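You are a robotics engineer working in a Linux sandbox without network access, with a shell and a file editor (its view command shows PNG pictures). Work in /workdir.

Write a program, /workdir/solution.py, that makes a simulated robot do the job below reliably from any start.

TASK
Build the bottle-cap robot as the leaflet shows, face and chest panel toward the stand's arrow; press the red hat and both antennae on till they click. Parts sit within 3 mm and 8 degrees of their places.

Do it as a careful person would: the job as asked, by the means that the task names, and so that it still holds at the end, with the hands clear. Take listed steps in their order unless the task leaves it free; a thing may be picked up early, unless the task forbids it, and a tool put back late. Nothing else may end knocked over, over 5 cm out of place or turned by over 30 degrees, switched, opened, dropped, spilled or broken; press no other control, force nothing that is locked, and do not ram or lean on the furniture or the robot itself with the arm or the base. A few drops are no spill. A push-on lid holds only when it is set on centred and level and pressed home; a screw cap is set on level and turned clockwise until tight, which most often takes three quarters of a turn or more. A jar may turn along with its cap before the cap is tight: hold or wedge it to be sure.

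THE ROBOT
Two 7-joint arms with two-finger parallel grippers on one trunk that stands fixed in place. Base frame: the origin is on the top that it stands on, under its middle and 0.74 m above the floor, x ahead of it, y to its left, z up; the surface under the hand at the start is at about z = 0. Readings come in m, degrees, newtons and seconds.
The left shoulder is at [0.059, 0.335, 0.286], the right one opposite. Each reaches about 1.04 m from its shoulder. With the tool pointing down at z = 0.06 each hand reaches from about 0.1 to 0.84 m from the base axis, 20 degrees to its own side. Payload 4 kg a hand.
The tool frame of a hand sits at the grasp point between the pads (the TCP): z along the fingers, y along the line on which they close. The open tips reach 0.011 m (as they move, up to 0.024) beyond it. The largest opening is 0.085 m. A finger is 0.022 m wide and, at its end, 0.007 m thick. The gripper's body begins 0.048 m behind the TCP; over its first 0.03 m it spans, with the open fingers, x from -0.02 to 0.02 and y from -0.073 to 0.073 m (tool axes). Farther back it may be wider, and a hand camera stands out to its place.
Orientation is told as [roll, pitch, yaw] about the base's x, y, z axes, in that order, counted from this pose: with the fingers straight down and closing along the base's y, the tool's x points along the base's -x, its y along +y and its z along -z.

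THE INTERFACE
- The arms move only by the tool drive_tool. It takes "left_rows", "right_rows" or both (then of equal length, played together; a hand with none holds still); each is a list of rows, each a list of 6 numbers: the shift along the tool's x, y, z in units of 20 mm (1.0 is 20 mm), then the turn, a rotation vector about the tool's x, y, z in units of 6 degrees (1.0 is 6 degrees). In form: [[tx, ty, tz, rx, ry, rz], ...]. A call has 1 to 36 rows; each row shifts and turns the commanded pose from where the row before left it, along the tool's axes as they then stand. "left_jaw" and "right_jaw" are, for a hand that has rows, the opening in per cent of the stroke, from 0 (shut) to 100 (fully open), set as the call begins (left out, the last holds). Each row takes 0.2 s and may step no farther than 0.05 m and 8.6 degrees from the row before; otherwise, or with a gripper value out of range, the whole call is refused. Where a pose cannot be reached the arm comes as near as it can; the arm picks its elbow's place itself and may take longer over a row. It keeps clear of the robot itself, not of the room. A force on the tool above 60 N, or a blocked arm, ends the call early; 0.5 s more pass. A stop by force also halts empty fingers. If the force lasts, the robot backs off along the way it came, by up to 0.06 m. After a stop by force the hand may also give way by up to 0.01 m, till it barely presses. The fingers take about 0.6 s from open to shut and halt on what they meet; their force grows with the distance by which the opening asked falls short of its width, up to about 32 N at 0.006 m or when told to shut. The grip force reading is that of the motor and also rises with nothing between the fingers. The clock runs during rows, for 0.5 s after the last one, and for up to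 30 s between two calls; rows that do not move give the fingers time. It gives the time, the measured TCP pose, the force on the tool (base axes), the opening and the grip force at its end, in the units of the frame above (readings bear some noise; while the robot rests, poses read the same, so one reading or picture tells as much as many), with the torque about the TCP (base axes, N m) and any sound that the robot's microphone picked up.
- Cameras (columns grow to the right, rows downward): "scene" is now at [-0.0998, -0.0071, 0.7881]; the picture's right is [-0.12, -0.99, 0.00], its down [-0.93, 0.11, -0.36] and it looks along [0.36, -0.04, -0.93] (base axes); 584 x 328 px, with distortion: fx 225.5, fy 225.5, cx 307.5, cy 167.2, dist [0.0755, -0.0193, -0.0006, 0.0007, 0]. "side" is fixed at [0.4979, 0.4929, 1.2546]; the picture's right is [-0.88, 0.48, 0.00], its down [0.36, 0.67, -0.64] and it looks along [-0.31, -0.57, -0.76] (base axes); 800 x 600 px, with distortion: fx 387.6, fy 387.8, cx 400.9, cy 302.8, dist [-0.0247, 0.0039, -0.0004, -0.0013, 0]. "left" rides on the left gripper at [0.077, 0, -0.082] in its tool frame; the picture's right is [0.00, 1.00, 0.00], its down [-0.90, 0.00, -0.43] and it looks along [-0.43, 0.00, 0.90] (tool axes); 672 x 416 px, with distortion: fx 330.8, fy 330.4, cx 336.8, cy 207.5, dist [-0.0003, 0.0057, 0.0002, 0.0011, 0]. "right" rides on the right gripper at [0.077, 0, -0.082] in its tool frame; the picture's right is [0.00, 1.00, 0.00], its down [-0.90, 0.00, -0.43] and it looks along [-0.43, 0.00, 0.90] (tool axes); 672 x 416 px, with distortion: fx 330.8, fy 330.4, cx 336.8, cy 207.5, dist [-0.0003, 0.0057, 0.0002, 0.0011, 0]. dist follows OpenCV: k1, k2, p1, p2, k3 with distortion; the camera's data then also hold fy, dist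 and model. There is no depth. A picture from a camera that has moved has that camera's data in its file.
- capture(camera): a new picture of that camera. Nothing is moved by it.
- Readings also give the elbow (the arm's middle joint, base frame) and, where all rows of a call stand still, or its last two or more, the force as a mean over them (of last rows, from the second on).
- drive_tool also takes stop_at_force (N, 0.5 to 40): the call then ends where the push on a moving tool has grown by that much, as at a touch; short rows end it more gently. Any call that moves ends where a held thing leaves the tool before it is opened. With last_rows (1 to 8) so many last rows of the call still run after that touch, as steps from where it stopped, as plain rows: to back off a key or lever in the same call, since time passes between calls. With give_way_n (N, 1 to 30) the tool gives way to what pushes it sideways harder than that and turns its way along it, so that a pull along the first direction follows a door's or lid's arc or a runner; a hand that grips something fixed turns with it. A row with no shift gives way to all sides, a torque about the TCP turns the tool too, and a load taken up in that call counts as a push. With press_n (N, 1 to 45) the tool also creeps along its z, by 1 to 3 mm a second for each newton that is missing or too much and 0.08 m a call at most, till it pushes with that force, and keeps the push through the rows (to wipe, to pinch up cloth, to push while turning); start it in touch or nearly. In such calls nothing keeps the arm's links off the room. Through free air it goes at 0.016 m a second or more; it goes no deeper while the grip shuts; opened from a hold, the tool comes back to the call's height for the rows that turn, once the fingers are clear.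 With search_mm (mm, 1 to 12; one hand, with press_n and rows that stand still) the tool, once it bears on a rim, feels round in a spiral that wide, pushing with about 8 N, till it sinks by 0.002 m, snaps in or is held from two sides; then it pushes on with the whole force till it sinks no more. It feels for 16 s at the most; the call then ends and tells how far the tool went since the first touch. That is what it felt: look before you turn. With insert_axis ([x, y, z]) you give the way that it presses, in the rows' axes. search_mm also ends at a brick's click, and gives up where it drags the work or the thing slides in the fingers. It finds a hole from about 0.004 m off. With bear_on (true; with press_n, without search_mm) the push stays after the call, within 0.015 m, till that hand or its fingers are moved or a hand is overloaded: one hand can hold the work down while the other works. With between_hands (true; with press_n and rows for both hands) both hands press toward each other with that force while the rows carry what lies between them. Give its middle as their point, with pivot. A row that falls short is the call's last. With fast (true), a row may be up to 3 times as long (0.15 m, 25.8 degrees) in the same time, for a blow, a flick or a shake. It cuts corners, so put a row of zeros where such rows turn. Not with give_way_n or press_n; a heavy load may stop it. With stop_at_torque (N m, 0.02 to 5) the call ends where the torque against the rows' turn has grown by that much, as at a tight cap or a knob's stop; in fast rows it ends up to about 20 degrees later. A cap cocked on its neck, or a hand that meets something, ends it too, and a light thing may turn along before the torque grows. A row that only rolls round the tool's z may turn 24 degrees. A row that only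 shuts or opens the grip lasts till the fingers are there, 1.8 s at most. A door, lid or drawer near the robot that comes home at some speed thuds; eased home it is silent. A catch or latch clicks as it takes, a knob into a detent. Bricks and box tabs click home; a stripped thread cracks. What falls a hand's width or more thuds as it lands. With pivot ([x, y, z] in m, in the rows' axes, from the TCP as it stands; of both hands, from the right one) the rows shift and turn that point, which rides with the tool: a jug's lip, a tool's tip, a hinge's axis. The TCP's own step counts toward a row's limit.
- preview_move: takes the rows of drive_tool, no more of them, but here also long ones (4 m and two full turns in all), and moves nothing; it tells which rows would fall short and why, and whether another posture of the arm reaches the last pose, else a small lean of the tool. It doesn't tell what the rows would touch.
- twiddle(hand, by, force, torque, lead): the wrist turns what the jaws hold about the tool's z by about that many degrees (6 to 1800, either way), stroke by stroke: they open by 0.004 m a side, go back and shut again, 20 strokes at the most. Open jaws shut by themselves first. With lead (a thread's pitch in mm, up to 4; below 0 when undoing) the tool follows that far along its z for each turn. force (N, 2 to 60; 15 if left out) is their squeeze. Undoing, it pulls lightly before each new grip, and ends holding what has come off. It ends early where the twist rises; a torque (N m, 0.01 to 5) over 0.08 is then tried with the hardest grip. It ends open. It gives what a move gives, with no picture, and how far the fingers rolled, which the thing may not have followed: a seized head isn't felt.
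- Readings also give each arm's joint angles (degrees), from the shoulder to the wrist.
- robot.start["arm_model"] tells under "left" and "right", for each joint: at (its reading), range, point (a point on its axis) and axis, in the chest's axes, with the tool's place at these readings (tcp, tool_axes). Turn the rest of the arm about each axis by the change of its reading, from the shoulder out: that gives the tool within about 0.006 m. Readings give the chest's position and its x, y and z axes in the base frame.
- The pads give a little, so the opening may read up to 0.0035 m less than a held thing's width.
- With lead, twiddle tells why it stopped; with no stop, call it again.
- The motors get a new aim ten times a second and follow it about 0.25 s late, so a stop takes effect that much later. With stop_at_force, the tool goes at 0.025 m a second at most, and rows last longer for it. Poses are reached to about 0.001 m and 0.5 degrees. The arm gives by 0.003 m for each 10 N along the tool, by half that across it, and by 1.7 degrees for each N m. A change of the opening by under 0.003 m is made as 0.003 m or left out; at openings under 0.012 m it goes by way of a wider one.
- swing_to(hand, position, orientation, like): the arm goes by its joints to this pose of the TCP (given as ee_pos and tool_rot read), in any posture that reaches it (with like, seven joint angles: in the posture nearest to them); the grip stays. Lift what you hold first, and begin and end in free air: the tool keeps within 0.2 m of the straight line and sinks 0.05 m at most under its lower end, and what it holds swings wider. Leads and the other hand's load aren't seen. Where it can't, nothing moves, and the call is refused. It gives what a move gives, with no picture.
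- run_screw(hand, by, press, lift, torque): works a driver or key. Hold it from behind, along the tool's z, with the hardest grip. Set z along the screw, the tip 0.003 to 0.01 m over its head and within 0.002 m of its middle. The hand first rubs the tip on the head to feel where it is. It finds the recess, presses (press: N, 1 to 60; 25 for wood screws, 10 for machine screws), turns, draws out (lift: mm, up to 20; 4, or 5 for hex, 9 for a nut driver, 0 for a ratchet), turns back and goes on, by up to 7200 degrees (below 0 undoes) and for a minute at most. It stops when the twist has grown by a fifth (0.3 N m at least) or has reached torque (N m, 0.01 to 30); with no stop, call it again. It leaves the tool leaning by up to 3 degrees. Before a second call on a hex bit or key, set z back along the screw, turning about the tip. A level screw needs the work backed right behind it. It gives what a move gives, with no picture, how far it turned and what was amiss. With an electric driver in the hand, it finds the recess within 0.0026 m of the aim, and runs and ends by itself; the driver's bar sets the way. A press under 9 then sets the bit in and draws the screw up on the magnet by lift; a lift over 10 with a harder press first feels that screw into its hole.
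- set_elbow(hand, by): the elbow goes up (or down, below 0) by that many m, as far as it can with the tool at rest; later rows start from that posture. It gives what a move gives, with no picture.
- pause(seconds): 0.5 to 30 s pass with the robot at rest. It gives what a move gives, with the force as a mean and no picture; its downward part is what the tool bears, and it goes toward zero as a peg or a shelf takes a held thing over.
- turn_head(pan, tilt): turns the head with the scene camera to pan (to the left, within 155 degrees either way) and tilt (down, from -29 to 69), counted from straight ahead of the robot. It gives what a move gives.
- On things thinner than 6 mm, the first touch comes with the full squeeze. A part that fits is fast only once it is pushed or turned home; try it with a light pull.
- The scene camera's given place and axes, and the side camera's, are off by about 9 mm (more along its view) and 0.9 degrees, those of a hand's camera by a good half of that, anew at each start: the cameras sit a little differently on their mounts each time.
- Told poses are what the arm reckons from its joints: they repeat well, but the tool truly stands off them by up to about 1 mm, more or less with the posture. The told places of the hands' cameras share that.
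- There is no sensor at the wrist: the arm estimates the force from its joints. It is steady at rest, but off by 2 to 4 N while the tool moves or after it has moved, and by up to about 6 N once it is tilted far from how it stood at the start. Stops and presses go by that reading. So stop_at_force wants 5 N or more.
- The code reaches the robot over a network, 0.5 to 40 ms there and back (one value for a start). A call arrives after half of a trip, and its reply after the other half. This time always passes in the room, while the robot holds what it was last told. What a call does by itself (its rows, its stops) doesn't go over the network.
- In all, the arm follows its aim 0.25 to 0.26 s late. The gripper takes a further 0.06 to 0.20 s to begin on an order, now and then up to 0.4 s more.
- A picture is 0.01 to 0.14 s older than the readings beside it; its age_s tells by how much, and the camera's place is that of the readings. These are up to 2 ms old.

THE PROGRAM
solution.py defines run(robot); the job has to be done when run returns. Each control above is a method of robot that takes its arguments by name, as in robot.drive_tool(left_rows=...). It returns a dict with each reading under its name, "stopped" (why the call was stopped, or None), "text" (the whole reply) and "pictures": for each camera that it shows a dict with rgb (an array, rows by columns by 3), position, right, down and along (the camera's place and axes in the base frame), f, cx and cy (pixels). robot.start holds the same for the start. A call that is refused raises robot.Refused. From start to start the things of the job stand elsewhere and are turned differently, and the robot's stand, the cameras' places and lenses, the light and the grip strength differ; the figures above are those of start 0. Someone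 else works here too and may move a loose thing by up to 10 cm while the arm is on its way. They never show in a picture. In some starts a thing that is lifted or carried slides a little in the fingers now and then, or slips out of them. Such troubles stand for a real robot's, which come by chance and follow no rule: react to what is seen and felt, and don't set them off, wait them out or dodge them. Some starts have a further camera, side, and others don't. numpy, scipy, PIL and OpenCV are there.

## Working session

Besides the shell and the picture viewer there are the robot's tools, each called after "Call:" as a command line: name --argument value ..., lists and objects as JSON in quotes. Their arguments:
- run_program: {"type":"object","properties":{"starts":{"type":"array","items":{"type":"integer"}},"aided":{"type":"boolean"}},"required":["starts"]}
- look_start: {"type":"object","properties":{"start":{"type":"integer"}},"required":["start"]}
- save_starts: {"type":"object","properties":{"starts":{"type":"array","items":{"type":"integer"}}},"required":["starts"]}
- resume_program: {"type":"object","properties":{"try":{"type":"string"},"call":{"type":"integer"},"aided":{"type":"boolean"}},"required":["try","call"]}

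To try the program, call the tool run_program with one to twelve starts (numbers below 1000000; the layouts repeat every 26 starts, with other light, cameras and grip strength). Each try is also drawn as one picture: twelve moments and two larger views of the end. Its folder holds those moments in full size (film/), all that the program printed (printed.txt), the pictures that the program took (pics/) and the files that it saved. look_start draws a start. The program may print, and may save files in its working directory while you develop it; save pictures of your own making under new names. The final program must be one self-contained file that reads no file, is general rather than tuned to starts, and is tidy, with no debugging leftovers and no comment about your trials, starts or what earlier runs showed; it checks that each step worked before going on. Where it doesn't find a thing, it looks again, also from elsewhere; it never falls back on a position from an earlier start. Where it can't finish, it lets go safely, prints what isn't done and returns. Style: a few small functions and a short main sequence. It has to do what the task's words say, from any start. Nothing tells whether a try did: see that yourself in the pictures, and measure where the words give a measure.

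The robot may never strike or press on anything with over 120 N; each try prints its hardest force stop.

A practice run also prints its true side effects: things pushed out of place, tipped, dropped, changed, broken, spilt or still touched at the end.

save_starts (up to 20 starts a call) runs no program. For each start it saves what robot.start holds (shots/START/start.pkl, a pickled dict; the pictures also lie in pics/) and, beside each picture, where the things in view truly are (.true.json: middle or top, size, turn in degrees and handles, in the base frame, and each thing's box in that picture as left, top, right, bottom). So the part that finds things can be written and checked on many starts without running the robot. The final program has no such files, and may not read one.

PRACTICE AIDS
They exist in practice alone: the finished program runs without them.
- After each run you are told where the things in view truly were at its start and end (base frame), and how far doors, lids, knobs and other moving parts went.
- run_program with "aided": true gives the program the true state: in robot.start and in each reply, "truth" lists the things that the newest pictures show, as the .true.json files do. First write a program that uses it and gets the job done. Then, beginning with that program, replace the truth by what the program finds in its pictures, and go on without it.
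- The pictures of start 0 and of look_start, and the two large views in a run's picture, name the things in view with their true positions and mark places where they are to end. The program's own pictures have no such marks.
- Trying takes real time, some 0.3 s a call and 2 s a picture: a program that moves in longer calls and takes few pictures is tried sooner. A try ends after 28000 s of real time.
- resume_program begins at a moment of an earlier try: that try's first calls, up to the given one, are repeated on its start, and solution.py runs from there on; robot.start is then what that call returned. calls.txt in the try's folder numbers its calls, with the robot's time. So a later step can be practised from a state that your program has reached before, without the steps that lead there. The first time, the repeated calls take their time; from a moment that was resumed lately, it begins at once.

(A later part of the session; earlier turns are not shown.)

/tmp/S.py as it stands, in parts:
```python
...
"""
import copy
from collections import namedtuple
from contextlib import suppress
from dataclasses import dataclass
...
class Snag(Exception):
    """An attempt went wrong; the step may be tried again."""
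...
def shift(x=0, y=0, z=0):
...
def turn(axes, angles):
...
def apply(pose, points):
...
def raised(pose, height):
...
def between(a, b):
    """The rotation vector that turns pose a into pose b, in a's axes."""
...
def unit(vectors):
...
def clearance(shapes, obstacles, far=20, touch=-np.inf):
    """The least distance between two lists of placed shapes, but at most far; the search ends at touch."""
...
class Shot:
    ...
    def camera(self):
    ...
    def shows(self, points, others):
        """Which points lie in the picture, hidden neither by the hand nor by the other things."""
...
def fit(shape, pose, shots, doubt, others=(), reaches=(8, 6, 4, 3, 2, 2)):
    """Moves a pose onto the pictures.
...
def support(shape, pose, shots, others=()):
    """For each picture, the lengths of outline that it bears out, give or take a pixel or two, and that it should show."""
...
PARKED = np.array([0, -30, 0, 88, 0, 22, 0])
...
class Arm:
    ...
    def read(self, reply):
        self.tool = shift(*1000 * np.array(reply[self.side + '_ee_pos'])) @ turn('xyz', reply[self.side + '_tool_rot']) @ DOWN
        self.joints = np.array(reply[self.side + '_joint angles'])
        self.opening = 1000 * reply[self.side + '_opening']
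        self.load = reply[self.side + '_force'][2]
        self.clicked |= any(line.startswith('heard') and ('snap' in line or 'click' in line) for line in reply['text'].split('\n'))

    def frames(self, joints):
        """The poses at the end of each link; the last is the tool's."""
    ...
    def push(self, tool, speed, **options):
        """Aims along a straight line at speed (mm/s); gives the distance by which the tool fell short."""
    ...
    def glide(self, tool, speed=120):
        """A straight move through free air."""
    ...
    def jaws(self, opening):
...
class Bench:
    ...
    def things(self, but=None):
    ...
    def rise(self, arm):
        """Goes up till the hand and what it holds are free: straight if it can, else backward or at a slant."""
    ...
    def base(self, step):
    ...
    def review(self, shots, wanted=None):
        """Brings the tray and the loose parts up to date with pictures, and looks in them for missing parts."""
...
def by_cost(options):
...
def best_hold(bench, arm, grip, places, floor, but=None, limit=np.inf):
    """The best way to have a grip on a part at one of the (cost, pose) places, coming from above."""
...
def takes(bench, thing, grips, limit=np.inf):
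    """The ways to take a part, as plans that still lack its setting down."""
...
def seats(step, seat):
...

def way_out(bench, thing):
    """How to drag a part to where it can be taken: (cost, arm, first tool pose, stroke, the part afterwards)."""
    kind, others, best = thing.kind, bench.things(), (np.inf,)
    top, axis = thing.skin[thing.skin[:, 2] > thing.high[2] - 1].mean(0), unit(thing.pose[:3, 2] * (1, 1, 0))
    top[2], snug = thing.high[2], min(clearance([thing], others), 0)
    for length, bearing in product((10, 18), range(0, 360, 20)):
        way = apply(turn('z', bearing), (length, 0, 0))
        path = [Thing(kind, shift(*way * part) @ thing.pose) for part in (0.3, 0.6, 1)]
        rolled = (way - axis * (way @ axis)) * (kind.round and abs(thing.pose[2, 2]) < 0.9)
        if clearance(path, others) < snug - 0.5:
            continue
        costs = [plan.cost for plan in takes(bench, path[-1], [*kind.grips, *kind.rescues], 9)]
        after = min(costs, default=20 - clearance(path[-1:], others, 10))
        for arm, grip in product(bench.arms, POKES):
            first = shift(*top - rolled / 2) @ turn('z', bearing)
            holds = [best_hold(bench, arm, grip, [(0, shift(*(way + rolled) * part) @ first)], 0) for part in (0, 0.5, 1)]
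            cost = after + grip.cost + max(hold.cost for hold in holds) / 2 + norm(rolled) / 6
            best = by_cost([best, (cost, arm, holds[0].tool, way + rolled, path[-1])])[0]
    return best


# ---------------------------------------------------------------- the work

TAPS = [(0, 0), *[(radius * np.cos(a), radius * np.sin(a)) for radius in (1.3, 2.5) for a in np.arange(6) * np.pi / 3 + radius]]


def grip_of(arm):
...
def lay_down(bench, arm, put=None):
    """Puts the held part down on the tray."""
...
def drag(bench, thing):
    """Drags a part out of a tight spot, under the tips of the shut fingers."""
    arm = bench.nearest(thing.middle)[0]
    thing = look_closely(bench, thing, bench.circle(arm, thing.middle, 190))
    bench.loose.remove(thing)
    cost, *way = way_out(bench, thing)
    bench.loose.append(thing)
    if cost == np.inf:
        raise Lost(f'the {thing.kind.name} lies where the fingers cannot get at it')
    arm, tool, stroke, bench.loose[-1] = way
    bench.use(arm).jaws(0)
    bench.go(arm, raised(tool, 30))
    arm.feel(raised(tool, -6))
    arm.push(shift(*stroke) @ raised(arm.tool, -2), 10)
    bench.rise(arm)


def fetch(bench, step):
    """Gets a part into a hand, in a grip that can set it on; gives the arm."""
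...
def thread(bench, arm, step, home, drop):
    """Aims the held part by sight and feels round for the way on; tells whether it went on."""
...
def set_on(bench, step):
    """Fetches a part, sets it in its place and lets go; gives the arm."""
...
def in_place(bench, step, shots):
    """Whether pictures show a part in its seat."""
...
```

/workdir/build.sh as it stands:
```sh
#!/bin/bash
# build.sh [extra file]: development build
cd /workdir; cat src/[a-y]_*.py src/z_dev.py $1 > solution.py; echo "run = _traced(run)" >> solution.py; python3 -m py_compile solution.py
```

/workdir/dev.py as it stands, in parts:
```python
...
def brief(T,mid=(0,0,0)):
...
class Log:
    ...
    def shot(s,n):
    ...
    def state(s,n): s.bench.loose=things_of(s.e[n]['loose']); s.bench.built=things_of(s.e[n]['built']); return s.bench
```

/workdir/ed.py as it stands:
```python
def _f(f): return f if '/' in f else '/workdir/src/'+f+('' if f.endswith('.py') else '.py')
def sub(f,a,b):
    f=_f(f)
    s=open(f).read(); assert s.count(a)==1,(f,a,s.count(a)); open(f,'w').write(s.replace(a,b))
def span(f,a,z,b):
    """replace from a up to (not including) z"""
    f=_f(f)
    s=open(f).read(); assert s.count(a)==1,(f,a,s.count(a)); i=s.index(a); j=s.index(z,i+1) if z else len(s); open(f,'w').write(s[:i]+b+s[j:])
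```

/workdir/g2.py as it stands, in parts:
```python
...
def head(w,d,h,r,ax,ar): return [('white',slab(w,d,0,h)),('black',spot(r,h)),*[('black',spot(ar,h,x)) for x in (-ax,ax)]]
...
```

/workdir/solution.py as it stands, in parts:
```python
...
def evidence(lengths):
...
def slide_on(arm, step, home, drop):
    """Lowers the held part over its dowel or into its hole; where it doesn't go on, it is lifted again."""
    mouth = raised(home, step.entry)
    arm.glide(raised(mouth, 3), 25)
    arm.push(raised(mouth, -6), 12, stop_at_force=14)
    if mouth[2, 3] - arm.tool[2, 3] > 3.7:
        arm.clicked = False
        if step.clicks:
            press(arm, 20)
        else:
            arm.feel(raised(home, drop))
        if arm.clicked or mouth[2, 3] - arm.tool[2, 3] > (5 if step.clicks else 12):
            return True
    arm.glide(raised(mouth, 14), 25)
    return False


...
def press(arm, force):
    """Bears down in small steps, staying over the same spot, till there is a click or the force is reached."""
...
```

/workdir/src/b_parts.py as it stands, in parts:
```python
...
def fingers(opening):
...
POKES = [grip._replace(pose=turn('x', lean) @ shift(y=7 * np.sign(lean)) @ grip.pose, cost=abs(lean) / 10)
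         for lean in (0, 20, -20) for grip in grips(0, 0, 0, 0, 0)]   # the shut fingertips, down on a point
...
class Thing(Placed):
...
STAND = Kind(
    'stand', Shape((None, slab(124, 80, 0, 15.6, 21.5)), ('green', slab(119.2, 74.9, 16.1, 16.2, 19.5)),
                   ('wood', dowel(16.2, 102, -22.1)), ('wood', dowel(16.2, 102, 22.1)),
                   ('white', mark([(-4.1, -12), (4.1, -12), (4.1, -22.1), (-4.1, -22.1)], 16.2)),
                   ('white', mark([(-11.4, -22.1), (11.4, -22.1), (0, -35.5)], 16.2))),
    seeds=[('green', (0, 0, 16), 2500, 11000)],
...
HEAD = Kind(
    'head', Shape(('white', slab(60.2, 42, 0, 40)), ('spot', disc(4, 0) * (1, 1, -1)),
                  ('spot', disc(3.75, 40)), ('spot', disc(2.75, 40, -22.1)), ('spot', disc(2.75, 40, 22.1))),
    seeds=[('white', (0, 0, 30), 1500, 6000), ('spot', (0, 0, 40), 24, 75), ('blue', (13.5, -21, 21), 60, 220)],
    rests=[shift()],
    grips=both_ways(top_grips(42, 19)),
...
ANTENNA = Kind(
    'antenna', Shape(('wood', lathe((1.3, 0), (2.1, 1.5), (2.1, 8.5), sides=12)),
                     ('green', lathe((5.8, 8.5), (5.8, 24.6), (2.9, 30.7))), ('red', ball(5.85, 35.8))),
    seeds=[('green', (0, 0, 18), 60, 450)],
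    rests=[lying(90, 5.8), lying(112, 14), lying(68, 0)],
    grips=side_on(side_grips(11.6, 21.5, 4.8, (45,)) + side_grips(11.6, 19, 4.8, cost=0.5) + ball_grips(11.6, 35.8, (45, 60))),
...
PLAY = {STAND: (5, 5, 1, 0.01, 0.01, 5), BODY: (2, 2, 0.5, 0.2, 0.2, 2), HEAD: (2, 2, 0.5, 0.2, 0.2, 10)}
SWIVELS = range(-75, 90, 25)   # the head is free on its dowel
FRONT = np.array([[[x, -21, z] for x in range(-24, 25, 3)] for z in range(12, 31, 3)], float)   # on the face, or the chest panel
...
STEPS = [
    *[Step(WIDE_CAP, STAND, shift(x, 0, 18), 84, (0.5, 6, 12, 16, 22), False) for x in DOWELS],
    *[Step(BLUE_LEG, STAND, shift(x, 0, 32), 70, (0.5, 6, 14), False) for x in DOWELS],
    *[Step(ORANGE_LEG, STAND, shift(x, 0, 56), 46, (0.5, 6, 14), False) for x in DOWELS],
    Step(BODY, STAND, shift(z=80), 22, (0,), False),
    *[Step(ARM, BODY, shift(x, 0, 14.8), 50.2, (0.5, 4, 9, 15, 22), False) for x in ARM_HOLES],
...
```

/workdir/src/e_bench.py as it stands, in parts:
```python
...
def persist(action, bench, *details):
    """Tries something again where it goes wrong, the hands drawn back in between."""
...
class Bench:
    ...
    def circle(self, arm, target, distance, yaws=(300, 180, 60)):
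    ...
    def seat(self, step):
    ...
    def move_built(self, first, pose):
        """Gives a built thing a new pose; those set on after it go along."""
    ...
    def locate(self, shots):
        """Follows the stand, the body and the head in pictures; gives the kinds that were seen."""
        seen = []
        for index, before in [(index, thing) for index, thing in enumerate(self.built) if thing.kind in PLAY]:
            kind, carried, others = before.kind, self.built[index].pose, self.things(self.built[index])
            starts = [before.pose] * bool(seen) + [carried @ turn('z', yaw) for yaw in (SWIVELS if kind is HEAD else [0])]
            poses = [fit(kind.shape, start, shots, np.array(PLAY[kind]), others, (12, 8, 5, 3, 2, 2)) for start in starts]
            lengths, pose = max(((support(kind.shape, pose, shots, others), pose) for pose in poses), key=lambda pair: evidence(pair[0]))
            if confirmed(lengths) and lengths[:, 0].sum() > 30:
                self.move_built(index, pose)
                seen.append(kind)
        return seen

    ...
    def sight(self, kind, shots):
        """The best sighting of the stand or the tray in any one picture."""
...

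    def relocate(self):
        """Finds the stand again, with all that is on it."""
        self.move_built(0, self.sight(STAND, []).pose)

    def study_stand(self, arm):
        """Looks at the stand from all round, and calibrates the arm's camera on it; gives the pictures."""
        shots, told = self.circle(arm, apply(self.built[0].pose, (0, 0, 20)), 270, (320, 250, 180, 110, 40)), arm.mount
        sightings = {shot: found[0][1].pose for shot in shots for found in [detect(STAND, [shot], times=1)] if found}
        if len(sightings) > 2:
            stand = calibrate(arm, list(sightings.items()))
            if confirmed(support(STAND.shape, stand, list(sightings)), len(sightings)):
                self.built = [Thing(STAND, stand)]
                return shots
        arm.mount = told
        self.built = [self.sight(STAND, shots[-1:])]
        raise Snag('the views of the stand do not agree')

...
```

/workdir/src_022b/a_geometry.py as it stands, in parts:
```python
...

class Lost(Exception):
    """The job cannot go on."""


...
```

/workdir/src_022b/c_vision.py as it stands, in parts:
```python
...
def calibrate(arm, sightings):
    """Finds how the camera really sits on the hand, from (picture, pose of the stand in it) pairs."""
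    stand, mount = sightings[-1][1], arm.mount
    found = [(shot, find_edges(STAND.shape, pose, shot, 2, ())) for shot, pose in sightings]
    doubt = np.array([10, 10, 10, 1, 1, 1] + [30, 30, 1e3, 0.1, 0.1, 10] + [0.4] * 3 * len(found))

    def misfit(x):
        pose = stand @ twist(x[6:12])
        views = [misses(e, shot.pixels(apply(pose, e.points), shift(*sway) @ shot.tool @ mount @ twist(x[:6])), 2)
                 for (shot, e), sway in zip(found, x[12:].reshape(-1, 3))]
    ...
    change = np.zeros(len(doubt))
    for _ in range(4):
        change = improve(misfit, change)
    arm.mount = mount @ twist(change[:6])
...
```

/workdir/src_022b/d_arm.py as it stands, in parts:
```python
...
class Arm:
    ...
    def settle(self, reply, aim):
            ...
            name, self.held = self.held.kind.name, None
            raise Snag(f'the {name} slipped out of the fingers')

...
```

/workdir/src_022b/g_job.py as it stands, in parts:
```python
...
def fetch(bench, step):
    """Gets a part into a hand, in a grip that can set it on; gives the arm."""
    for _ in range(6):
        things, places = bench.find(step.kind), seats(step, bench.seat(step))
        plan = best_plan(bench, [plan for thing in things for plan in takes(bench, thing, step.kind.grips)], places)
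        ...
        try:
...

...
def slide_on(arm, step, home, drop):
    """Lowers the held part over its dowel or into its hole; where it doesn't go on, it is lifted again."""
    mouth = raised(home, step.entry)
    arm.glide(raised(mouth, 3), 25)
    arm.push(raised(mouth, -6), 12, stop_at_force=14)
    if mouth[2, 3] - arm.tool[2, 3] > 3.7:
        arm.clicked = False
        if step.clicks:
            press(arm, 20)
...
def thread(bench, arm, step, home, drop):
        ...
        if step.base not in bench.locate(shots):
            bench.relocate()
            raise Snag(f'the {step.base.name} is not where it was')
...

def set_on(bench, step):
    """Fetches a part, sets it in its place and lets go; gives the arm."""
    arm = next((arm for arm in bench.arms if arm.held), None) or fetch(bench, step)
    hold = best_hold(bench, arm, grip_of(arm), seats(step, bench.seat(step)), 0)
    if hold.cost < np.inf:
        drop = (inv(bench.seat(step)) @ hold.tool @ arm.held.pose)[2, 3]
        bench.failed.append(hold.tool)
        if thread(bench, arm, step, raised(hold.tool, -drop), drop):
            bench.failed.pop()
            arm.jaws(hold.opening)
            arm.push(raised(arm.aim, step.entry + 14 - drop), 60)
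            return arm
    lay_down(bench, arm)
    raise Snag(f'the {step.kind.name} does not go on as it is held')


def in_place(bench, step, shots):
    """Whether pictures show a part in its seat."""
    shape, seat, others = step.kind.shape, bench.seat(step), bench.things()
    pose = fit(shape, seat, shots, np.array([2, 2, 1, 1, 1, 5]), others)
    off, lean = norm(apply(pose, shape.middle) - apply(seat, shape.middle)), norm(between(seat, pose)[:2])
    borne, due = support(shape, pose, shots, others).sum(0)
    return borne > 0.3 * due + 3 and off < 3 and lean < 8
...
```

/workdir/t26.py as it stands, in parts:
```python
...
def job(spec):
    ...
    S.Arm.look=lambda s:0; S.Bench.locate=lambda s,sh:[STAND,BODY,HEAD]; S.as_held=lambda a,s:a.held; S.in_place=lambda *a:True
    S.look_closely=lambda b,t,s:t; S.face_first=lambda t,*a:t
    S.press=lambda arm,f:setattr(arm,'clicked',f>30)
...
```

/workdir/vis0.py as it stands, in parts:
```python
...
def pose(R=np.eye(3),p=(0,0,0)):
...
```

```bash
cd /workdir && python3 - <<'EOF'
from ed import *
span('e_bench','    def relocate(self):','    def study_stand',
'''    def relocate(self, arm):
        """Looks at all that is built from all round; if the stand has gone, it is searched for."""
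        for _ in range(2):
            stand, top = self.built[0].pose, max(thing.high[2] for thing in self.built)
            shots = self.circle(arm, apply(stand, (0, 0, top)), 250)
            if STAND in self.locate(shots):
                return
            found = self.sight(STAND, shots).pose
            self.move_built(0, raised(found, stand[2, 3] - found[2, 3]))

''')
sub('g_job','bench.relocate()','bench.relocate(arm)')
sub('a_geometry','''class Lost(Exception):''','''class Slip(Snag):
    """A part has left the fingers."""


class Lost(Exception):''')
sub('d_arm',"raise Snag(f'the {name} slipped out of the fingers')","raise Slip(f'the {name} slipped out of the fingers')")
sub('g_job','''    mouth = raised(home, step.entry)
    arm.glide(raised(mouth, 3), 25)
    arm.push(raised(mouth, -6), 12, stop_at_force=14)
    if mouth[2, 3] - arm.tool[2, 3] > 3.7:
        arm.clicked = False
''','''    mouth = raised(home, step.entry)
    arm.glide(raised(mouth, 3), 25)
    arm.push(raised(mouth, -6), 12, stop_at_force=14)
    if mouth[2, 3] - arm.tool[2, 3] > 3.7 or arm.clicked:
''')
span('g_job','def set_on(bench, step):','def in_place(','''def set_on(bench, step):
    """Fetches a part, sets it in its place and lets go; gives the arm. A part that slips may yet have gone on."""
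    arm = next((arm for arm in bench.arms if arm.held), None) or fetch(bench, step)
    hold = best_hold(bench, arm, grip_of(arm), seats(step, bench.seat(step)), 0)
    if hold.cost < np.inf:
        drop = (inv(bench.seat(step)) @ hold.tool @ arm.held.pose)[2, 3]
        bench.failed.append(hold.tool)
        arm.clicked = False
        try:
            if thread(bench, arm, step, raised(hold.tool, -drop), drop):
                bench.failed.pop()
                arm.jaws(hold.opening)
                arm.push(raised(arm.aim, step.entry + 14 - drop), 60)
                return arm
        except Slip:
            arm.push(raised(arm.tool, 25), 60)
            return arm
    lay_down(bench, arm)
    raise Snag(f'the {step.kind.name} does not go on as it is held')


''')
sub('g_job','''    for _ in range(4):
        arm = persist(set_on, bench, step)''','''    for _ in range(6):
        arm = persist(set_on, bench, step)''')
EOF
grep -n "range(8)" src/e_bench.py; ./lg.sh 022_start40 13 14 | grep -v '^       ' | head -80
```

```text
46:    for _ in range(8):
[558 821s #123] ==== STEP 13 antenna
[558 821s #123] TAKE antenna left cost 6.5 [  70.9 -247.8    7.9] yaw 81.8 tilt 88.1 tilt 43/45 w 11.6 open 25.6
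[571 840s #126] review [123, 124, 125] antenna missing [] tray [ 283.8 -264.1    2. ] yaw -90.0
[571 840s #126] SNAG the antenna is not where it was
[572 842s #126] TAKE antenna left cost 6.4 [ 119.8 -257.5    8.2] yaw 79.6 tilt 89.4 tilt 44/45 w 11.6 open 25.6
[582 849s #129] review [126, 127, 128] antenna missing [] tray [ 284.  -264.6    1.7] yaw -90.1
[584 852s #129]   push short 0.5 [-0.2  0.5 -0.1] z 28.5 load 1.5 open 25.2
[586 854s #129] taken, opening 11.6
[596 871s #131] held moved [0.1 0.2 0.4] [ 0.4  1.1 -0. ] 0.83/49
[599 873s #132] locate [129, 130, 131] ['body', 'head']
[599 873s #132] held moved [0.1 0.2 0.4] [ 0.   0.6 -0.2] 0.81/49
[602 876s #132]   push short 0.5 [ 0.3 -0.3 -0.3] z 221.8 load 0.3 open 11.6
[603 877s #132]   push short 0.7 [ 0.1 -0.6  0.3] z 220.4 load 2.7 open 11.6
[604 878s #132]   push short 2.2 [-0.2 -0.5  2.1] z 220.2 load 6.2 open 11.6
[605 879s #132]   push short 3.9 [-0.4 -0.8  3.8] z 219.9 load 9.1 open 11.6
[606 880s #132]   push short 6.1 [-0.8 -1.4  5.8] z 219.9 load 13.6 open 11.6
[607 880s #132]   push short 8.0 [-0.9 -2.2  7.6] z 219.7 load 18.4 open 11.6
[608 881s #132]   push short 10.0 [-1.3 -2.6  9.5] z 219.6 load 22.8 open 11.6
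[609 882s #132] pressed False [248.   -1.1 220.4]
[616 888s #134] locate [132, 133] ['stand', 'body', 'head']
[616 888s #134] in place True [132, 133] [-0.4  0.4  1.3] [ 0.2 -0.1 -0.5] 0.86/78 0.79/78
[622 902s #134]   push short 1.2 [0.1 0.2 1.2] z 253.8 load 4.2 open 0.0
[623 902s #134]   push short 2.7 [0.3 0.5 2.7] z 253.3 load 6.8 open 0.0
[624 903s #134]   push short 4.4 [1.  0.3 4.3] z 252.9 load 8.6 open 0.0
[625 904s #134]     drive_tool ['heard: snap'] None
[625 904s #134]   push short 5.6 [0.2 1.2 5.5] z 252.1 load 12.7 open 0.0
[626 905s #134] pressed True [264.   16.2 252.6]
[633 911s #136] locate [134, 135] ['stand', 'head']
[633 911s #136] in place True [134, 135] [ 0.4 -0.   0.9] [0.  0.1 0.6] 0.90/47 0.76/42
[633 911s #136] ==== STEP 14 antenna
[642 935s #139] review [136, 137, 138] antenna missing [] tray [ 284.7 -263.9    0.1] yaw -89.6
[642 935s #139] DRAG antenna [ 161.8 -216.3    4.9] yaw -114.8 tilt 89.5 10.733492230448142 (array([-10.5, -14.9,   0. ]),)
[647 959s #139]     drive_tool [] stopped in row 8 (left hand): the force on the tool changed by as much as was asked; the commanded pose now lies on 
[647 959s #139]   push short 6.0 [ 0.7 -0.   5.9] z 35.5 load 1.9 open 0.0
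[648 960s #139]     drive_tool [] stopped in row 2 (left hand): the force on the tool changed by as much as was asked; the commanded pose now lies on 
[648 960s #139]   push short 5.9 [ 0.6 -0.1  5.8] z 35.4 load 0.8 open 0.0
[649 962s #139]   push short 1.3 [-0.8  0.1  1. ] z 34.4 load 3.3 open 0.0
[650 963s #139] TAKE antenna left cost 10.1 [ 152.8 -231.9    4.9] yaw -114.8 tilt 89.5 tilt 16/15 w 11.6 open 19.6
[662 994s #142] review [139, 140, 141] antenna missing [] tray [ 284.5 -263.9    0.6] yaw -90.2
[662 994s #142] SNAG the antenna is not where it was
[674 1027s #145] review [142, 143, 144] antenna missing [] tray [ 285.  -263.6   -0.2] yaw -89.5
[674 1027s #145] DRAG antenna [ 162.7 -217.6    5.1] yaw -111.1 tilt 89.5 10.16555996190263 (array([-11.6 , -14.59,   0.  ]),)
[679 1050s #145]     drive_tool [] stopped in row 8 (left hand): the force on the tool changed by as much as was asked; the commanded pose now lies on
[679 1050s #145]   push short 5.5 [0.4 0.  5.5] z 35.3 load 2.5 open 0.0
[680 1051s #145]     drive_tool [] stopped in row 2 (left hand): the force on the tool changed by as much as was asked; the commanded pose now lies on
[680 1051s #145]   push short 5.6 [ 0.9 -0.1  5.5] z 35.3 load 2.7 open 0.0
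[681 1054s #145]   push short 1.0 [-0.8  0.6  0.1] z 33.4 load 1.7 open 0.0
[682 1055s #145] TAKE antenna left cost 9.6 [ 153.7 -233.2    5.1] yaw -111.1 tilt 89.5 tilt 15/0 w 41.6 open 55.6
[693 1092s #148] review [145, 146, 147] antenna missing [] tray [ 283.2 -264.6    1.5] yaw -90.1
[693 1092s #148] SNAG the antenna is not where it was
[706 1127s #151] review [148, 149, 150] antenna missing [] tray [ 284.8 -263.8   -0.2] yaw -89.5
[706 1127s #151] DRAG antenna [ 162.  -217.9    4.9] yaw -108.8 tilt 89.4 10.867948598327153 (array([-12.3 , -14.46,   0.  ]),)
[711 1151s #151]     drive_tool [] stopped in row 8 (left hand): the force on the tool changed by as much as was asked; the commanded pose now lies on
[711 1151s #151]   push short 5.8 [0.2 0.  5.7] z 35.4 load 1.9 open 0.0
[712 1153s #151]     drive_tool [] stopped in row 2 (left hand): the force on the tool changed by as much as was asked; the commanded pose now lies on
[712 1153s #151]   push short 5.8 [ 0.5 -0.1  5.7] z 35.4 load 1.8 open 0.0
[713 1155s #151]   push short 1.5 [-1.5  0.2  0.3] z 33.7 load 0.7 open 0.0
[714 1156s #151] TAKE antenna left cost 9.9 [ 153.  -233.5    4.9] yaw -108.8 tilt 89.4 tilt 15/0 w 41.6 open 55.6
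[721 1182s #153] review [151, 152] antenna missing [] tray [ 284.7 -265.3    0.9] yaw -90.0
[721 1182s #153] SNAG the antenna is not where it was
[734 1216s #156] review [153, 154, 155] antenna missing [] tray [ 285.  -263.7   -0.2] yaw -89.4
[734 1216s #156] DRAG antenna [ 161.8 -218.4    4.9] yaw -108.3 tilt 89.5 10.872025736898896 (array([-11.22,  20.4 ,   0.  ]),)
[739 1238s #156]     drive_tool [] stopped in row 8 (left hand): the force on the tool changed by as much as was asked; the commanded pose now lies on
[739 1238s #156]   push short 5.8 [ 0.1 -0.1  5.8] z 35.4 load 2.3 open 0.0
[740 1240s #156]     drive_tool [] stopped in row 2 (left hand): the force on the tool changed by as much as was asked; the commanded pose now lies on
[740 1240s #156]   push short 5.8 [0.3 0.1 5.8] z 35.4 load 2.1 open 0.0
[741 1243s #156]   push short 0.5 [-0.3 -0.4 -0.1] z 33.3 load 2.1 open 0.0
[742 1244s #156] TAKE antenna left cost 9.4 [ 158.7 -200.7    4.9] yaw -108.3 tilt 89.5 tilt 0/nan w 41.6 open 49.6
[753 1270s #159] review [156, 157, 158] antenna missing [] tray [ 282.7 -264.5    1.2] yaw -90.1
[753 1270s #159] SNAG the antenna is not where it was
[754 1271s #159] TAKE antenna left cost 11.1 [ 159.2 -207.2    8. ] yaw -122.7 tilt 91.4 tilt 14/15 w 11.6 open 19.6
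[766 1309s #162] review [159, 160, 161] antenna missing [] tray [ 283.4 -262.3    1.6] yaw -89.2
[769 1313s #162]   push short 0.5 [ 0.   0.2 -0.4] z 28.2 load 0.5 open 15.6
[771 1316s #162] taken, opening 11.6
[771 1316s #162] LAY DOWN
[775 1325s #162]   push short 0.5 [-0.2  0.2 -0.5] z 33.0 load -0.1 open 11.6
[777 1328s #162] TAKE antenna left cost 5.6 [ 302.8 -164.3   11.6] yaw 134.9 tilt 90.0 tilt 45/45 w 11.6 open 25.6
[791 1346s #165] review [162, 163, 164] antenna missing [] tray [ 282.9 -264.     1.7] yaw -89.7
[791 1346s #165] SNAG there is no room to take the antenna that way
[792 1348s #165] TAKE antenna left cost 5.9 [ 301.3 -161.8   11.4] yaw 136.4 tilt 90.7 tilt 16/75 w 11.6 open 25.6
```

```bash
cd /workdir && python3 - <<'EOF'
from ed import *
span('f_plan','def way_out(bench, thing):',None,'''def way_out(bench, thing):
    """How to drag a part to where it can be taken: (cost, arm, first tool pose, stroke, the part afterwards).

    Rolling is surer than sliding. A rolling part goes half as far as the fingertips, and has to stay under them.
    """
    kind, others, best = thing.kind, bench.things(), (np.inf,)
    top, axis = thing.skin[thing.skin[:, 2] > thing.high[2] - 1].mean(0), unit(thing.pose[:3, 2] * (1, 1, 0))
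    top[2], snug = thing.high[2], min(clearance([thing], others), 0)
    for length, bearing in product((5, 10, 17), np.arange(0, 360, 30) + np.degrees(np.arctan2(axis[1], axis[0]))):
        way = apply(turn('z', bearing), (length, 0, 0))
        path = [Thing(kind, shift(*way * part) @ thing.pose) for part in (0.3, 0.6, 1)]
        rolled = (way - axis * (way @ axis)) * (kind.round and abs(thing.pose[2, 2]) < 0.9)
        if clearance(path, others) < snug - 0.5:
            continue
        costs = [plan.cost for plan in takes(bench, path[-1], [*kind.grips, *kind.rescues], 9)]
        after = min(costs, default=20 - clearance(path[-1:], others, 10))
        for arm, grip in product(bench.arms, POKES):
            first = shift(*top + rolled * (9 / length - 1)) @ turn('z', bearing)
            holds = [best_hold(bench, arm, grip, [(0, shift(*(way + rolled) * part) @ first)], 0) for part in (0, 0.5, 1)]
            cost = after + grip.cost + max(hold.cost for hold in holds) / 2 + 8 * norm(way - rolled) / length
            best = by_cost([best, (cost, arm, holds[0].tool, way + rolled, path[-1])])[0]
    return best


''')
sub('g_job','''    arm.push(shift(*stroke) @ raised(arm.tool, -2), 10)
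    bench.rise(arm)
''','''    arm.push(shift(*stroke) @ raised(arm.tool, -2), 10)
    bench.rise(arm)
    arm.jaws(60)
    bench.review(bench.circle(arm, thing.middle, 190), thing.kind)
''')
sub('g_job','''    for _ in range(6):
        things, places''','''    for _ in range(10):
        things, places''')
sub('e_bench','    for _ in range(8):','    for _ in range(10):')
EOF
sed -i 's/S.look_closely=lambda b,t,s:t;/S.look_closely=lambda b,t,s:t; S.Bench.review=lambda *a:0;/' t26.py
cat > t41.py <<'EOF'
from dev import *
L=Log('022_start40'); b=L.state(142); b.ceiling=14
b.loose=[]
for a in b.arms: a.held=None
b.review([L.shot(n) for n in (142,143,144)],ANTENNA)
for a in b.arms: a.held=None; a.joints=PARKED
t=b.loose.pop(); print(brief(t.pose,t.shape.middle)); t0=time.time()
r=way_out(b,t); print(r[0],r[1].side,r[2],r[3],brief(r[4].pose,t.shape.middle),time.time()-t0)
EOF
OMP_NUM_THREADS=1 python3 t41.py
```

```text
[ 162.7 -217.6    5. ] yaw -111.3 tilt 89.3
10.100347665749396 left [[   0.93   -0.34   -0.12  163.19]
 [  -0.36   -0.88   -0.32 -219.12]
 [   0.      0.34   -0.94   35.74]
 [   0.      0.      0.      1.  ]] [-18.63   7.28   0.  ] [ 153.4 -214.     5. ] yaw -111.3 tilt 89.3 7.361553192138672
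```

```bash
cd /workdir && python3 mkres.py 022_start40 14; ls
```

```text
resume at call 633
__pycache__
alltruth.py
build.sh
crop.py
dev.py
ed.py
g1.py
g2.py
g3.py
g4.py
g5.py
g6.py
geo.py
lg.sh
lib0.py
lib1.py
mkheld.py
mkres.py
mont.py
mounts0.pkl
pics
runs
shots
sim.py
solution.py
src
src_016
src_020
src_022
src_022b
start0
t1.py
t10.py
t11.py
t12.py
t13.py
t14.py
t15.py
t16.py
t17.py
t2.py
t20.py
t21.py
t22.py
t23.py
t24.py
t25.py
t26.py
t27.py
t28.py
t29.py
t3.py
t30.py
t31.py
t32.py
t33.py
t34.py
t35.py
t36.py
t37.py
t38.py
t39.py
t4.py
t40.py
t41.py
t42.py
t43.py
t44.py
t5.py
t6.py
t7.py
t8.py
t9.py
topview.py
tr.py
truth.txt
v
vis0.py
vw.py
x_survey.py
```

Call:
resume_program --try "022_start40" --call 633

```text
start 40: the program ran to its end; ended at 1178 s after 131 calls; force stops 0; side effects: none; picture: runs/023_start40/film.png
truly, at the start (base frame, m): robot stand middle [0.283, 0.025, 0.051], turned 23.0 degrees; wide bottle cap middle [0.306, 0.166, 0.011], turned -98.0 degrees; blue leg piece middle [0.208, 0.175, 0.016], turned -98.0 degrees; orange leg piece middle [0.238, 0.383, 0.016], turned -98.0 degrees; robot arm middle [0.229, -0.15, 0.035], turned -90.0 degrees; wide bottle cap middle [0.317, 0.246, 0.011], turned -98.0 degrees; blue leg piece middle [0.228, 0.314, 0.016], turned -98.0 degrees; orange leg piece middle [0.218, 0.245, 0.016], turned -98.0 degrees; robot arm middle [0.161, -0.382, 0.018], turned -115.0 degrees; robot body middle [0.332, -0.203, 0.067], turned -90.0 degrees; bottle cap middle [0.33, 0.335, 0.01], turned -98.0 degrees; robot head middle [0.332, -0.35, 0.024], turned -90.0 degrees; antenna middle [0.162, -0.216, 0.006], turned 155.0 degrees; antenna middle [0.07, -0.248, 0.006],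 turned 173.0 degrees; toothpaste cap middle [0.254, -0.278, 0.013], turned -56.0 degrees; robot leaflet middle [0.55, -0.264, 0.133], turned -97.0 degrees
truly, at the end (base frame, m): robot stand middle [0.284, 0.027, 0.051], turned 23.0 degrees; wide bottle cap middle [0.264, 0.018, 0.025], turned -119.0 degrees; blue leg piece middle [0.264, 0.018, 0.044], turned -107.0 degrees; robot arm middle [0.236, 0.006, 0.126], turned -53.0 degrees; wide bottle cap middle [0.305, 0.035, 0.025], turned -29.0 degrees; orange leg piece middle [0.264, 0.018, 0.068], turned -163.0 degrees; robot arm middle [0.334, 0.048, 0.126], turned 20.0 degrees; robot body middle [0.284, 0.027, 0.143], turned 23.0 degrees; robot head middle [0.284, 0.027, 0.177], turned 25.0 degrees; antenna middle [0.304, 0.036, 0.21], turned 145.0 degrees; antenna middle [0.264, 0.017, 0.209], turned 24.0 degrees; toothpaste cap middle [0.284, 0.027, 0.206], turned 173.0 degrees
```

```bash
cd /workdir; grep -v '^       ' runs/023_start40/log.txt | cut -c1-150; cat runs/023_start40/printed.txt
```

```text
[3 912s #0] ==== STEP 14 antenna
[12 936s #3] review [0, 1, 2] antenna missing [] tray [ 284.5 -263.9    0.1] yaw -89.6
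[12 936s #3] DRAG antenna [ 161.8 -216.2    5. ] yaw -114.9 tilt 89.4 10.20595724944051 (array([-18.14,   8.43,   0.  ]),)
[17 960s #3]   push short 4.4 [ 0.5 -0.5  4.4] z 34.1 load 6.5 open 0.0
[18 960s #3]   push short 4.4 [ 0.5 -0.5  4.4] z 34.1 load 6.5 open 0.0
[19 963s #3]   push short 1.5 [ 0.3 -0.5  1.4] z 33.5 load 3.9 open 0.0
[35 999s #6] review [3, 4, 5] antenna missing [] tray [ 284.  -264.7   -0.4] yaw -90.0
[35 999s #6] TAKE antenna left cost 9.7 [ 153.6 -209.7    5.4] yaw -125.6 tilt 90.4 tilt 15/15 w 11.6 open 25.6
[47 1044s #9] review [6, 7, 8] antenna missing [] tray [ 284.6 -264.3    0.8] yaw -90.1
[49 1046s #9]   push short 0.8 [ 0.   0.3 -0.7] z 27.5 load 1.8 open 25.2
[51 1049s #9] taken, opening 11.6
[51 1049s #9] LAY DOWN
[55 1059s #9]   push short 0.2 [0.2 0.2 0.1] z 31.9 load 1.2 open 11.6
[57 1062s #9] TAKE antenna left cost 5.6 [ 304.2 -164.5   10.5] yaw 135.1 tilt 89.9 tilt 45/45 w 11.6 open 25.6
[71 1080s #12] review [9, 10, 11] antenna missing [] tray [ 282.8 -264.9    1.2] yaw -90.1
[71 1080s #12] SNAG there is no room to take the antenna that way
[72 1082s #12] TAKE antenna left cost 5.8 [ 302.7 -163.    12.1] yaw 135.1 tilt 88.5 tilt 14/75 w 11.6 open 25.6
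[84 1099s #15] review [12, 13, 14] antenna missing [] tray [ 281.9 -264.1    0.7] yaw -90.1
[86 1102s #15]   push short 0.4 [0.2 0.2 0.2] z 32.8 load 0.8 open 25.6
[88 1104s #15] taken, opening 11.6
[97 1118s #17] held moved [-0.2  0.2 -0.2] [-0.  -0.4 -0. ] 0.81/53
[100 1120s #18] locate [15, 16, 17] ['stand', 'head']
[100 1120s #18] held moved [-0.1  0.2 -0.2] [ 0.2 -0.6 -0. ] 0.72/53
[103 1124s #18]   push short 0.5 [ 0.4 -0.2 -0.3] z 214.8 load 3.2 open 11.6
[104 1124s #18]   push short 1.0 [ 0.4 -0.6  0.7] z 213.8 load 6.3 open 11.6
[105 1125s #18]   push short 2.5 [ 0.5 -1.   2.3] z 213.4 load 8.8 open 11.6
[106 1126s #18]   push short 3.7 [ 0.6 -0.8  3.6] z 212.7 load 13.4 open 11.6
[107 1127s #18]   push short 5.4 [ 0.8 -0.8  5.3] z 212.4 load 17.6 open 11.6
[108 1128s #18]   push short 7.1 [ 0.7 -0.5  7.1] z 212.2 load 19.9 open 11.6
[109 1129s #18]     drive_tool ['heard: snap'] None
[109 1129s #18]   push short 8.9 [ 0.5 -0.1  8.9] z 212.0 load 24.1 open 11.6
[110 1130s #18]     drive_tool ['heard: pop'] None
[110 1130s #18] pressed True [321.5  51.3 213.2]
[119 1138s #20] locate [18, 19] ['stand', 'body', 'head']
[119 1138s #20] in place True [18, 19] [0.3 0.1 1.5] [ 0.4 -0.5  1.5] 0.78/71 0.82/85
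[130 1171s #23] locate [20, 21, 22] ['stand', 'head']
[131 1178s #23] END cpu 36 pictures 23
```

```bash
cd /workdir && python3 - <<'EOF'
from ed import *
span('g_job','def set_on(bench, step):','def in_place(','''def set_on(bench, step):
    """Fetches a part, sets it in its place and lets go; gives the arm."""
    arm = next((arm for arm in bench.arms if arm.held), None) or fetch(bench, step)
    hold = best_hold(bench, arm, grip_of(arm), seats(step, bench.seat(step)), 0)
    if hold.cost < np.inf:
        drop = (inv(bench.seat(step)) @ hold.tool @ arm.held.pose)[2, 3]
        bench.failed.append(hold.tool)
        arm.clicked = False
        try:
            gone_on = thread(bench, arm, step, raised(hold.tool, -drop), drop)
        except Slip:
            gone_on = norm((arm.tool - hold.tool)[:2, 3]) < 25   # right over its seat, it may well have
            if not gone_on:
                raise
        if gone_on:
            bench.failed.pop()
            arm.jaws(hold.opening)
            arm.push(raised(arm.aim, step.entry + 14 - drop), 60)
            return arm
    lay_down(bench, arm)
    raise Snag(f'the {step.kind.name} does not go on as it is held')


''')
sub('d_arm',"""        self.clicked |= any(line.startswith('heard') and ('snap' in line or 'click' in line) for line in reply['text'].split('\\n'))
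""","""        heard = ' '.join(line for line in reply['text'].split('\\n') if line.startswith('heard'))
        for sound in re.findall('snap|click|pop', heard):
            self.clicked = sound != 'pop'   # a pop is a part that has come loose again
""")
sub('a_geometry','import copy\n','import copy\nimport re\n')
EOF
cat > t45.py <<'EOF'
from dev import *
L=Log('022_start35')
# pictures that show the turned head
b=L.state(143); head=b.base(STEPS[13])
good=[n for n in range(143,232) if (lambda sh: sh.shows(head.skin,[]).mean()>.8 and norm(sh.camera[:3,3]-head.middle)<330)(L.shot(n))]
print(good)
for ns in (good[:2],good[2:4],good[:3],good[3:6]):
    if ns:
        b=L.state(143); shots=[L.shot(n) for n in ns]; print(ns,[k.name for k in b.locate(shots)],brief(b.base(STEPS[13]).pose),in_place(b,STEPS[13],shots))
# sounds
a=L.arms['right']
for t in ('heard: snap','x','heard: pop','heard: pop, snap','heard: snap, pop','heard: thud'):
    r=dict(L.trace[100][2],text='time: 1\n'+t); a.read(r); print(t,a.clicked)
# relocate, with recorded pictures standing in for the views
L=Log('022_start42'); b=L.state(146); b.move_built(0,shift(60,-50)@b.built[0].pose)
b.circle=lambda *a:[L.shot(n) for n in (146,147,148)]
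b.relocate(None); print([brief(t.pose) for t in b.built if t.kind in PLAY])
EOF
export OMP_NUM_THREADS=1; (python3 t45.py > /tmp/a.txt 2>&1 & J=1 timeout 150 python3 t26.py 14:1 10:2 > /tmp/b.txt 2>&1; wait); cat /tmp/a.txt /tmp/b.txt
```

```text
[167, 193]
[167, 193] ['stand', 'body'] [ 283.5 -176.6  155.5] yaw 24.0 tilt 0.4 False
[167, 193] ['stand', 'body'] [ 283.5 -176.6  155.5] yaw 24.0 tilt 0.4 False
heard: snap True
x True
heard: pop False
heard: pop, snap True
heard: snap, pop False
heard: thud False
['[262.   43.2  -2.4] yaw -148.6 tilt 0.4', '[260.6  40.5  80.1] yaw -148.0 tilt 0.5', '[263.8  41.9 158.4] yaw -147.1 tilt 0.4']
14:1 t=806 cpu=83 13 lay; 14 drag x2
```

```bash
cd /workdir && SZ=450 python3 vw.py a 022_start35:167:s11 022_start35:193:s11 022_start35:142:s11 && cat > t46.py <<'EOF'
from dev import *
L=Log('022_start35'); shots=[L.shot(n) for n in (167,193)]
b=L.state(143); b.locate(shots); head=b.base(STEPS[13]); o=b.things(head)
for yaw in range(-30,50,10):
    p=fit(HEAD.shape,head.pose@turn('z',yaw),shots,np.array(PLAY[HEAD]),o,(12,8,5,3,2,2)); print(yaw,brief(p),support(HEAD.shape,p,shots,o).ravel())
EOF
python3 t46.py; grep -o "robot head middle[^;]*" -r runs/022_start35/*.txt | head
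```

```text
-30 [ 282.5 -178.   154.9] yaw -4.3 tilt 0.4 [ 24.91 229.14  29.16 166.45]
-20 [ 283.2 -176.   154.8] yaw 3.6 tilt 0.3 [ 23.98 251.61  27.58 169.64]
-10 [ 283.2 -176.4  155. ] yaw 14.5 tilt 0.3 [ 30.1  249.    13.54 167.85]
0 [ 285.  -177.5  156.2] yaw 25.7 tilt 0.4 [ 36.94 253.46  16.45 171.09]
10 [ 284.4 -174.7  155.6] yaw 35.0 tilt 0.4 [ 40.8  257.59  44.4  177.51]
20 [ 283.4 -174.2  156.4] yaw 41.6 tilt 0.3 [ 43.08 263.79  71.51 159.4 ]
30 [ 282.8 -175.7  155.6] yaw 52.2 tilt 0.3 [ 37.71 273.52  42.97 164.76]
40 [ 282.4 -178.1  155.1] yaw 65.5 tilt 0.5 [ 24.84 240.1   33.86 181.49]
```

View /workdir/v/a.png

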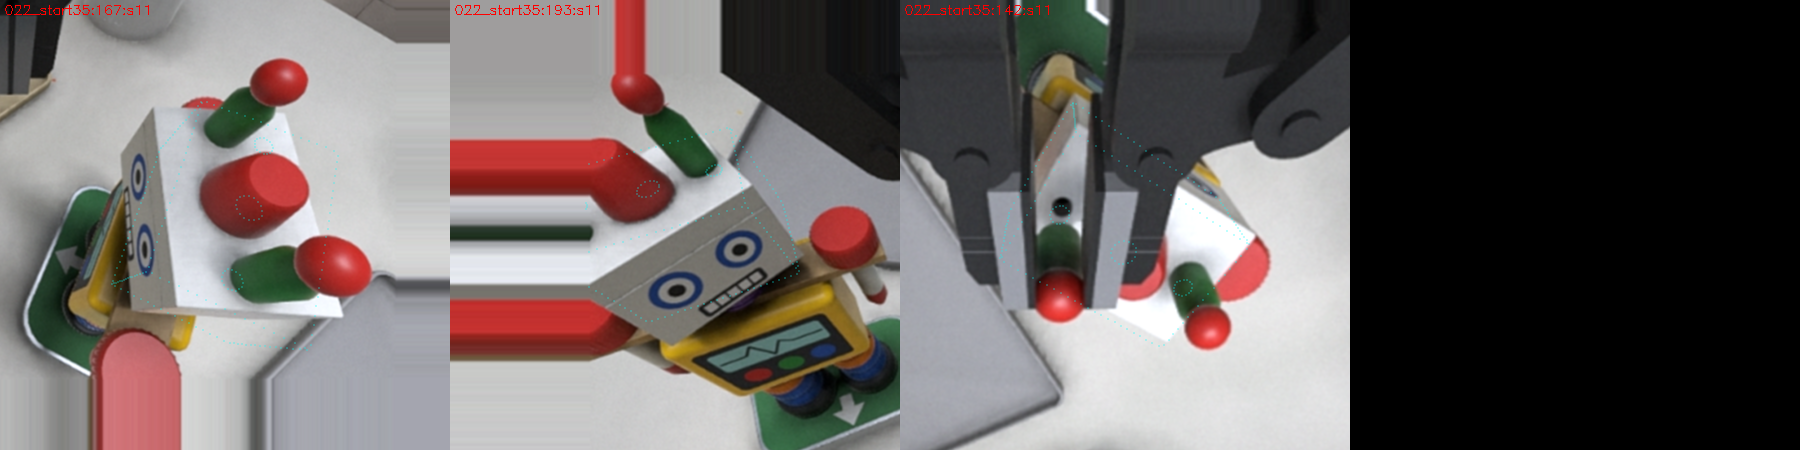

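```bash
cd /workdir && cat > t46.py <<'EOF'
from dev import *
import re
for r in sys.argv[1:]:
    L=Log(r); ns=[eval(m) for m in re.findall(r'in place True (\[[\d, ]*\])',open(L.dir+'/log.txt').read())][-1]
    shots=[L.shot(n) for n in ns]; out=[]
    for yaw in (0,12,-23,37,-50,70):
        b=L.state(ns[-1]); k=[t.kind for t in b.built].index(HEAD); p0=b.built[k].pose; b.move_built(k,p0@turn('z',yaw))
        seen=b.locate(shots); out.append('%s %.0f %s'%(HEAD in seen,between(p0,b.built[k].pose)[2],in_place(b,STEPS[13],shots)))
    print(r,out,flush=True)
EOF
export OMP_NUM_THREADS=1; (python3 t46.py 022_start27 022_start30 022_start32 022_start33 022_start34 > /tmp/a.txt 2>&1 & python3 t46.py 022_start36 022_start37 022_start40 022_start44 022_start45 > /tmp/b.txt 2>&1; wait); cat /tmp/a.txt /tmp/b.txt
```

```text
022_start27 ['True 0 True', 'True 1 True', 'True 0 True', 'True 1 True', 'True 0 True', 'True 0 True']
022_start30 ['True -6 True', 'True -6 True', 'True -6 True', 'True -6 True', 'True -6 True', 'True -6 True']
022_start32 ['True 0 True', 'True 0 True', 'True 0 True', 'True 0 True', 'True 0 True', 'True 0 True']
022_start33 ['True 1 True', 'True 3 True', 'True 1 True', 'False 37 False', 'True 1 True', 'True 1 True']
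022_start34 ['True 0 True', 'True -0 True', 'True 0 True', 'True -0 True', 'True 0 True', 'True 0 True']
022_start36 ['True 3 True', 'True 3 True', 'True 3 True', 'True 3 True', 'True 3 True', 'True 3 True']
022_start37 ['True -2 True', 'False 12 False', 'True -2 True', 'False 37 False', 'True -2 True', 'True -2 True']
022_start40 ['True -2 True', 'True -2 True', 'True -2 True', 'True -2 True', 'True -2 True', 'True -2 True']
022_start44 ['True 0 True', 'True 0 True', 'True 0 True', 'True 0 True', 'True 0 True', 'True 0 True']
022_start45 ['True -1 True', 'True -1 True', 'True -1 True', 'True -1 True', 'True -1 True', 'True -1 True']
```

```bash
cd /workdir && python3 - <<'EOF'
from ed import *
sub('b_parts','SWIVELS = range(-75, 90, 25)','SWIVELS = range(-75, 91, 15)')
sub('g_job','            press(arm, 20)\n','            press(arm, 9)\n')
sub('e_bench','''            lengths, pose = max(((support(kind.shape, pose, shots, others), pose) for pose in poses), key=lambda pair: evidence(pair[0]))
''','''            fits = [(support(kind.shape, pose, shots, others), pose) for pose in poses]
            lengths, pose = max(fits, key=lambda pair: evidence(pair[0]))
''')
EOF
rm -rf src_024; cp -r src src_024; cat src/[a-y]_*.py > solution.py; python3 -m py_compile solution.py; python3 -m pyflakes solution.py 2>&1 | head; awk 'length>132{print FILENAME": "FNR": "length}' solution.py; wc -l solution.py; grep -n -i -E "open\(|pickle|debug|trial|truth" solution.py
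export OMP_NUM_THREADS=1; (python3 t46.py 022_start33 022_start37 > /tmp/a.txt 2>&1 & J=1 timeout 100 python3 t26.py 3 > /tmp/b.txt 2>&1; wait); cat /tmp/a.txt /tmp/b.txt
```

```text
python3.13: No module named pyflakes
solution.py: 427: 134
1570 solution.py
548:            trial = middle @ twist(x @ ways) @ rest
549:            return np.concatenate([x, *[misses(e, shot.pixels(apply(trial, e.points)), reach) for shot, e in found if e]])
022_start33 ['True 1 True', 'True 1 True', 'True 3 True', 'True 2 True', 'True 1 True', 'True 1 True']
022_start37 ['True -2 True', 'True -2 True', 'True -2 True', 'True -2 True', 'True -2 True', 'True -2 True']
3 t=744 cpu=59 9 lay; 13 lay; 14 lay
```

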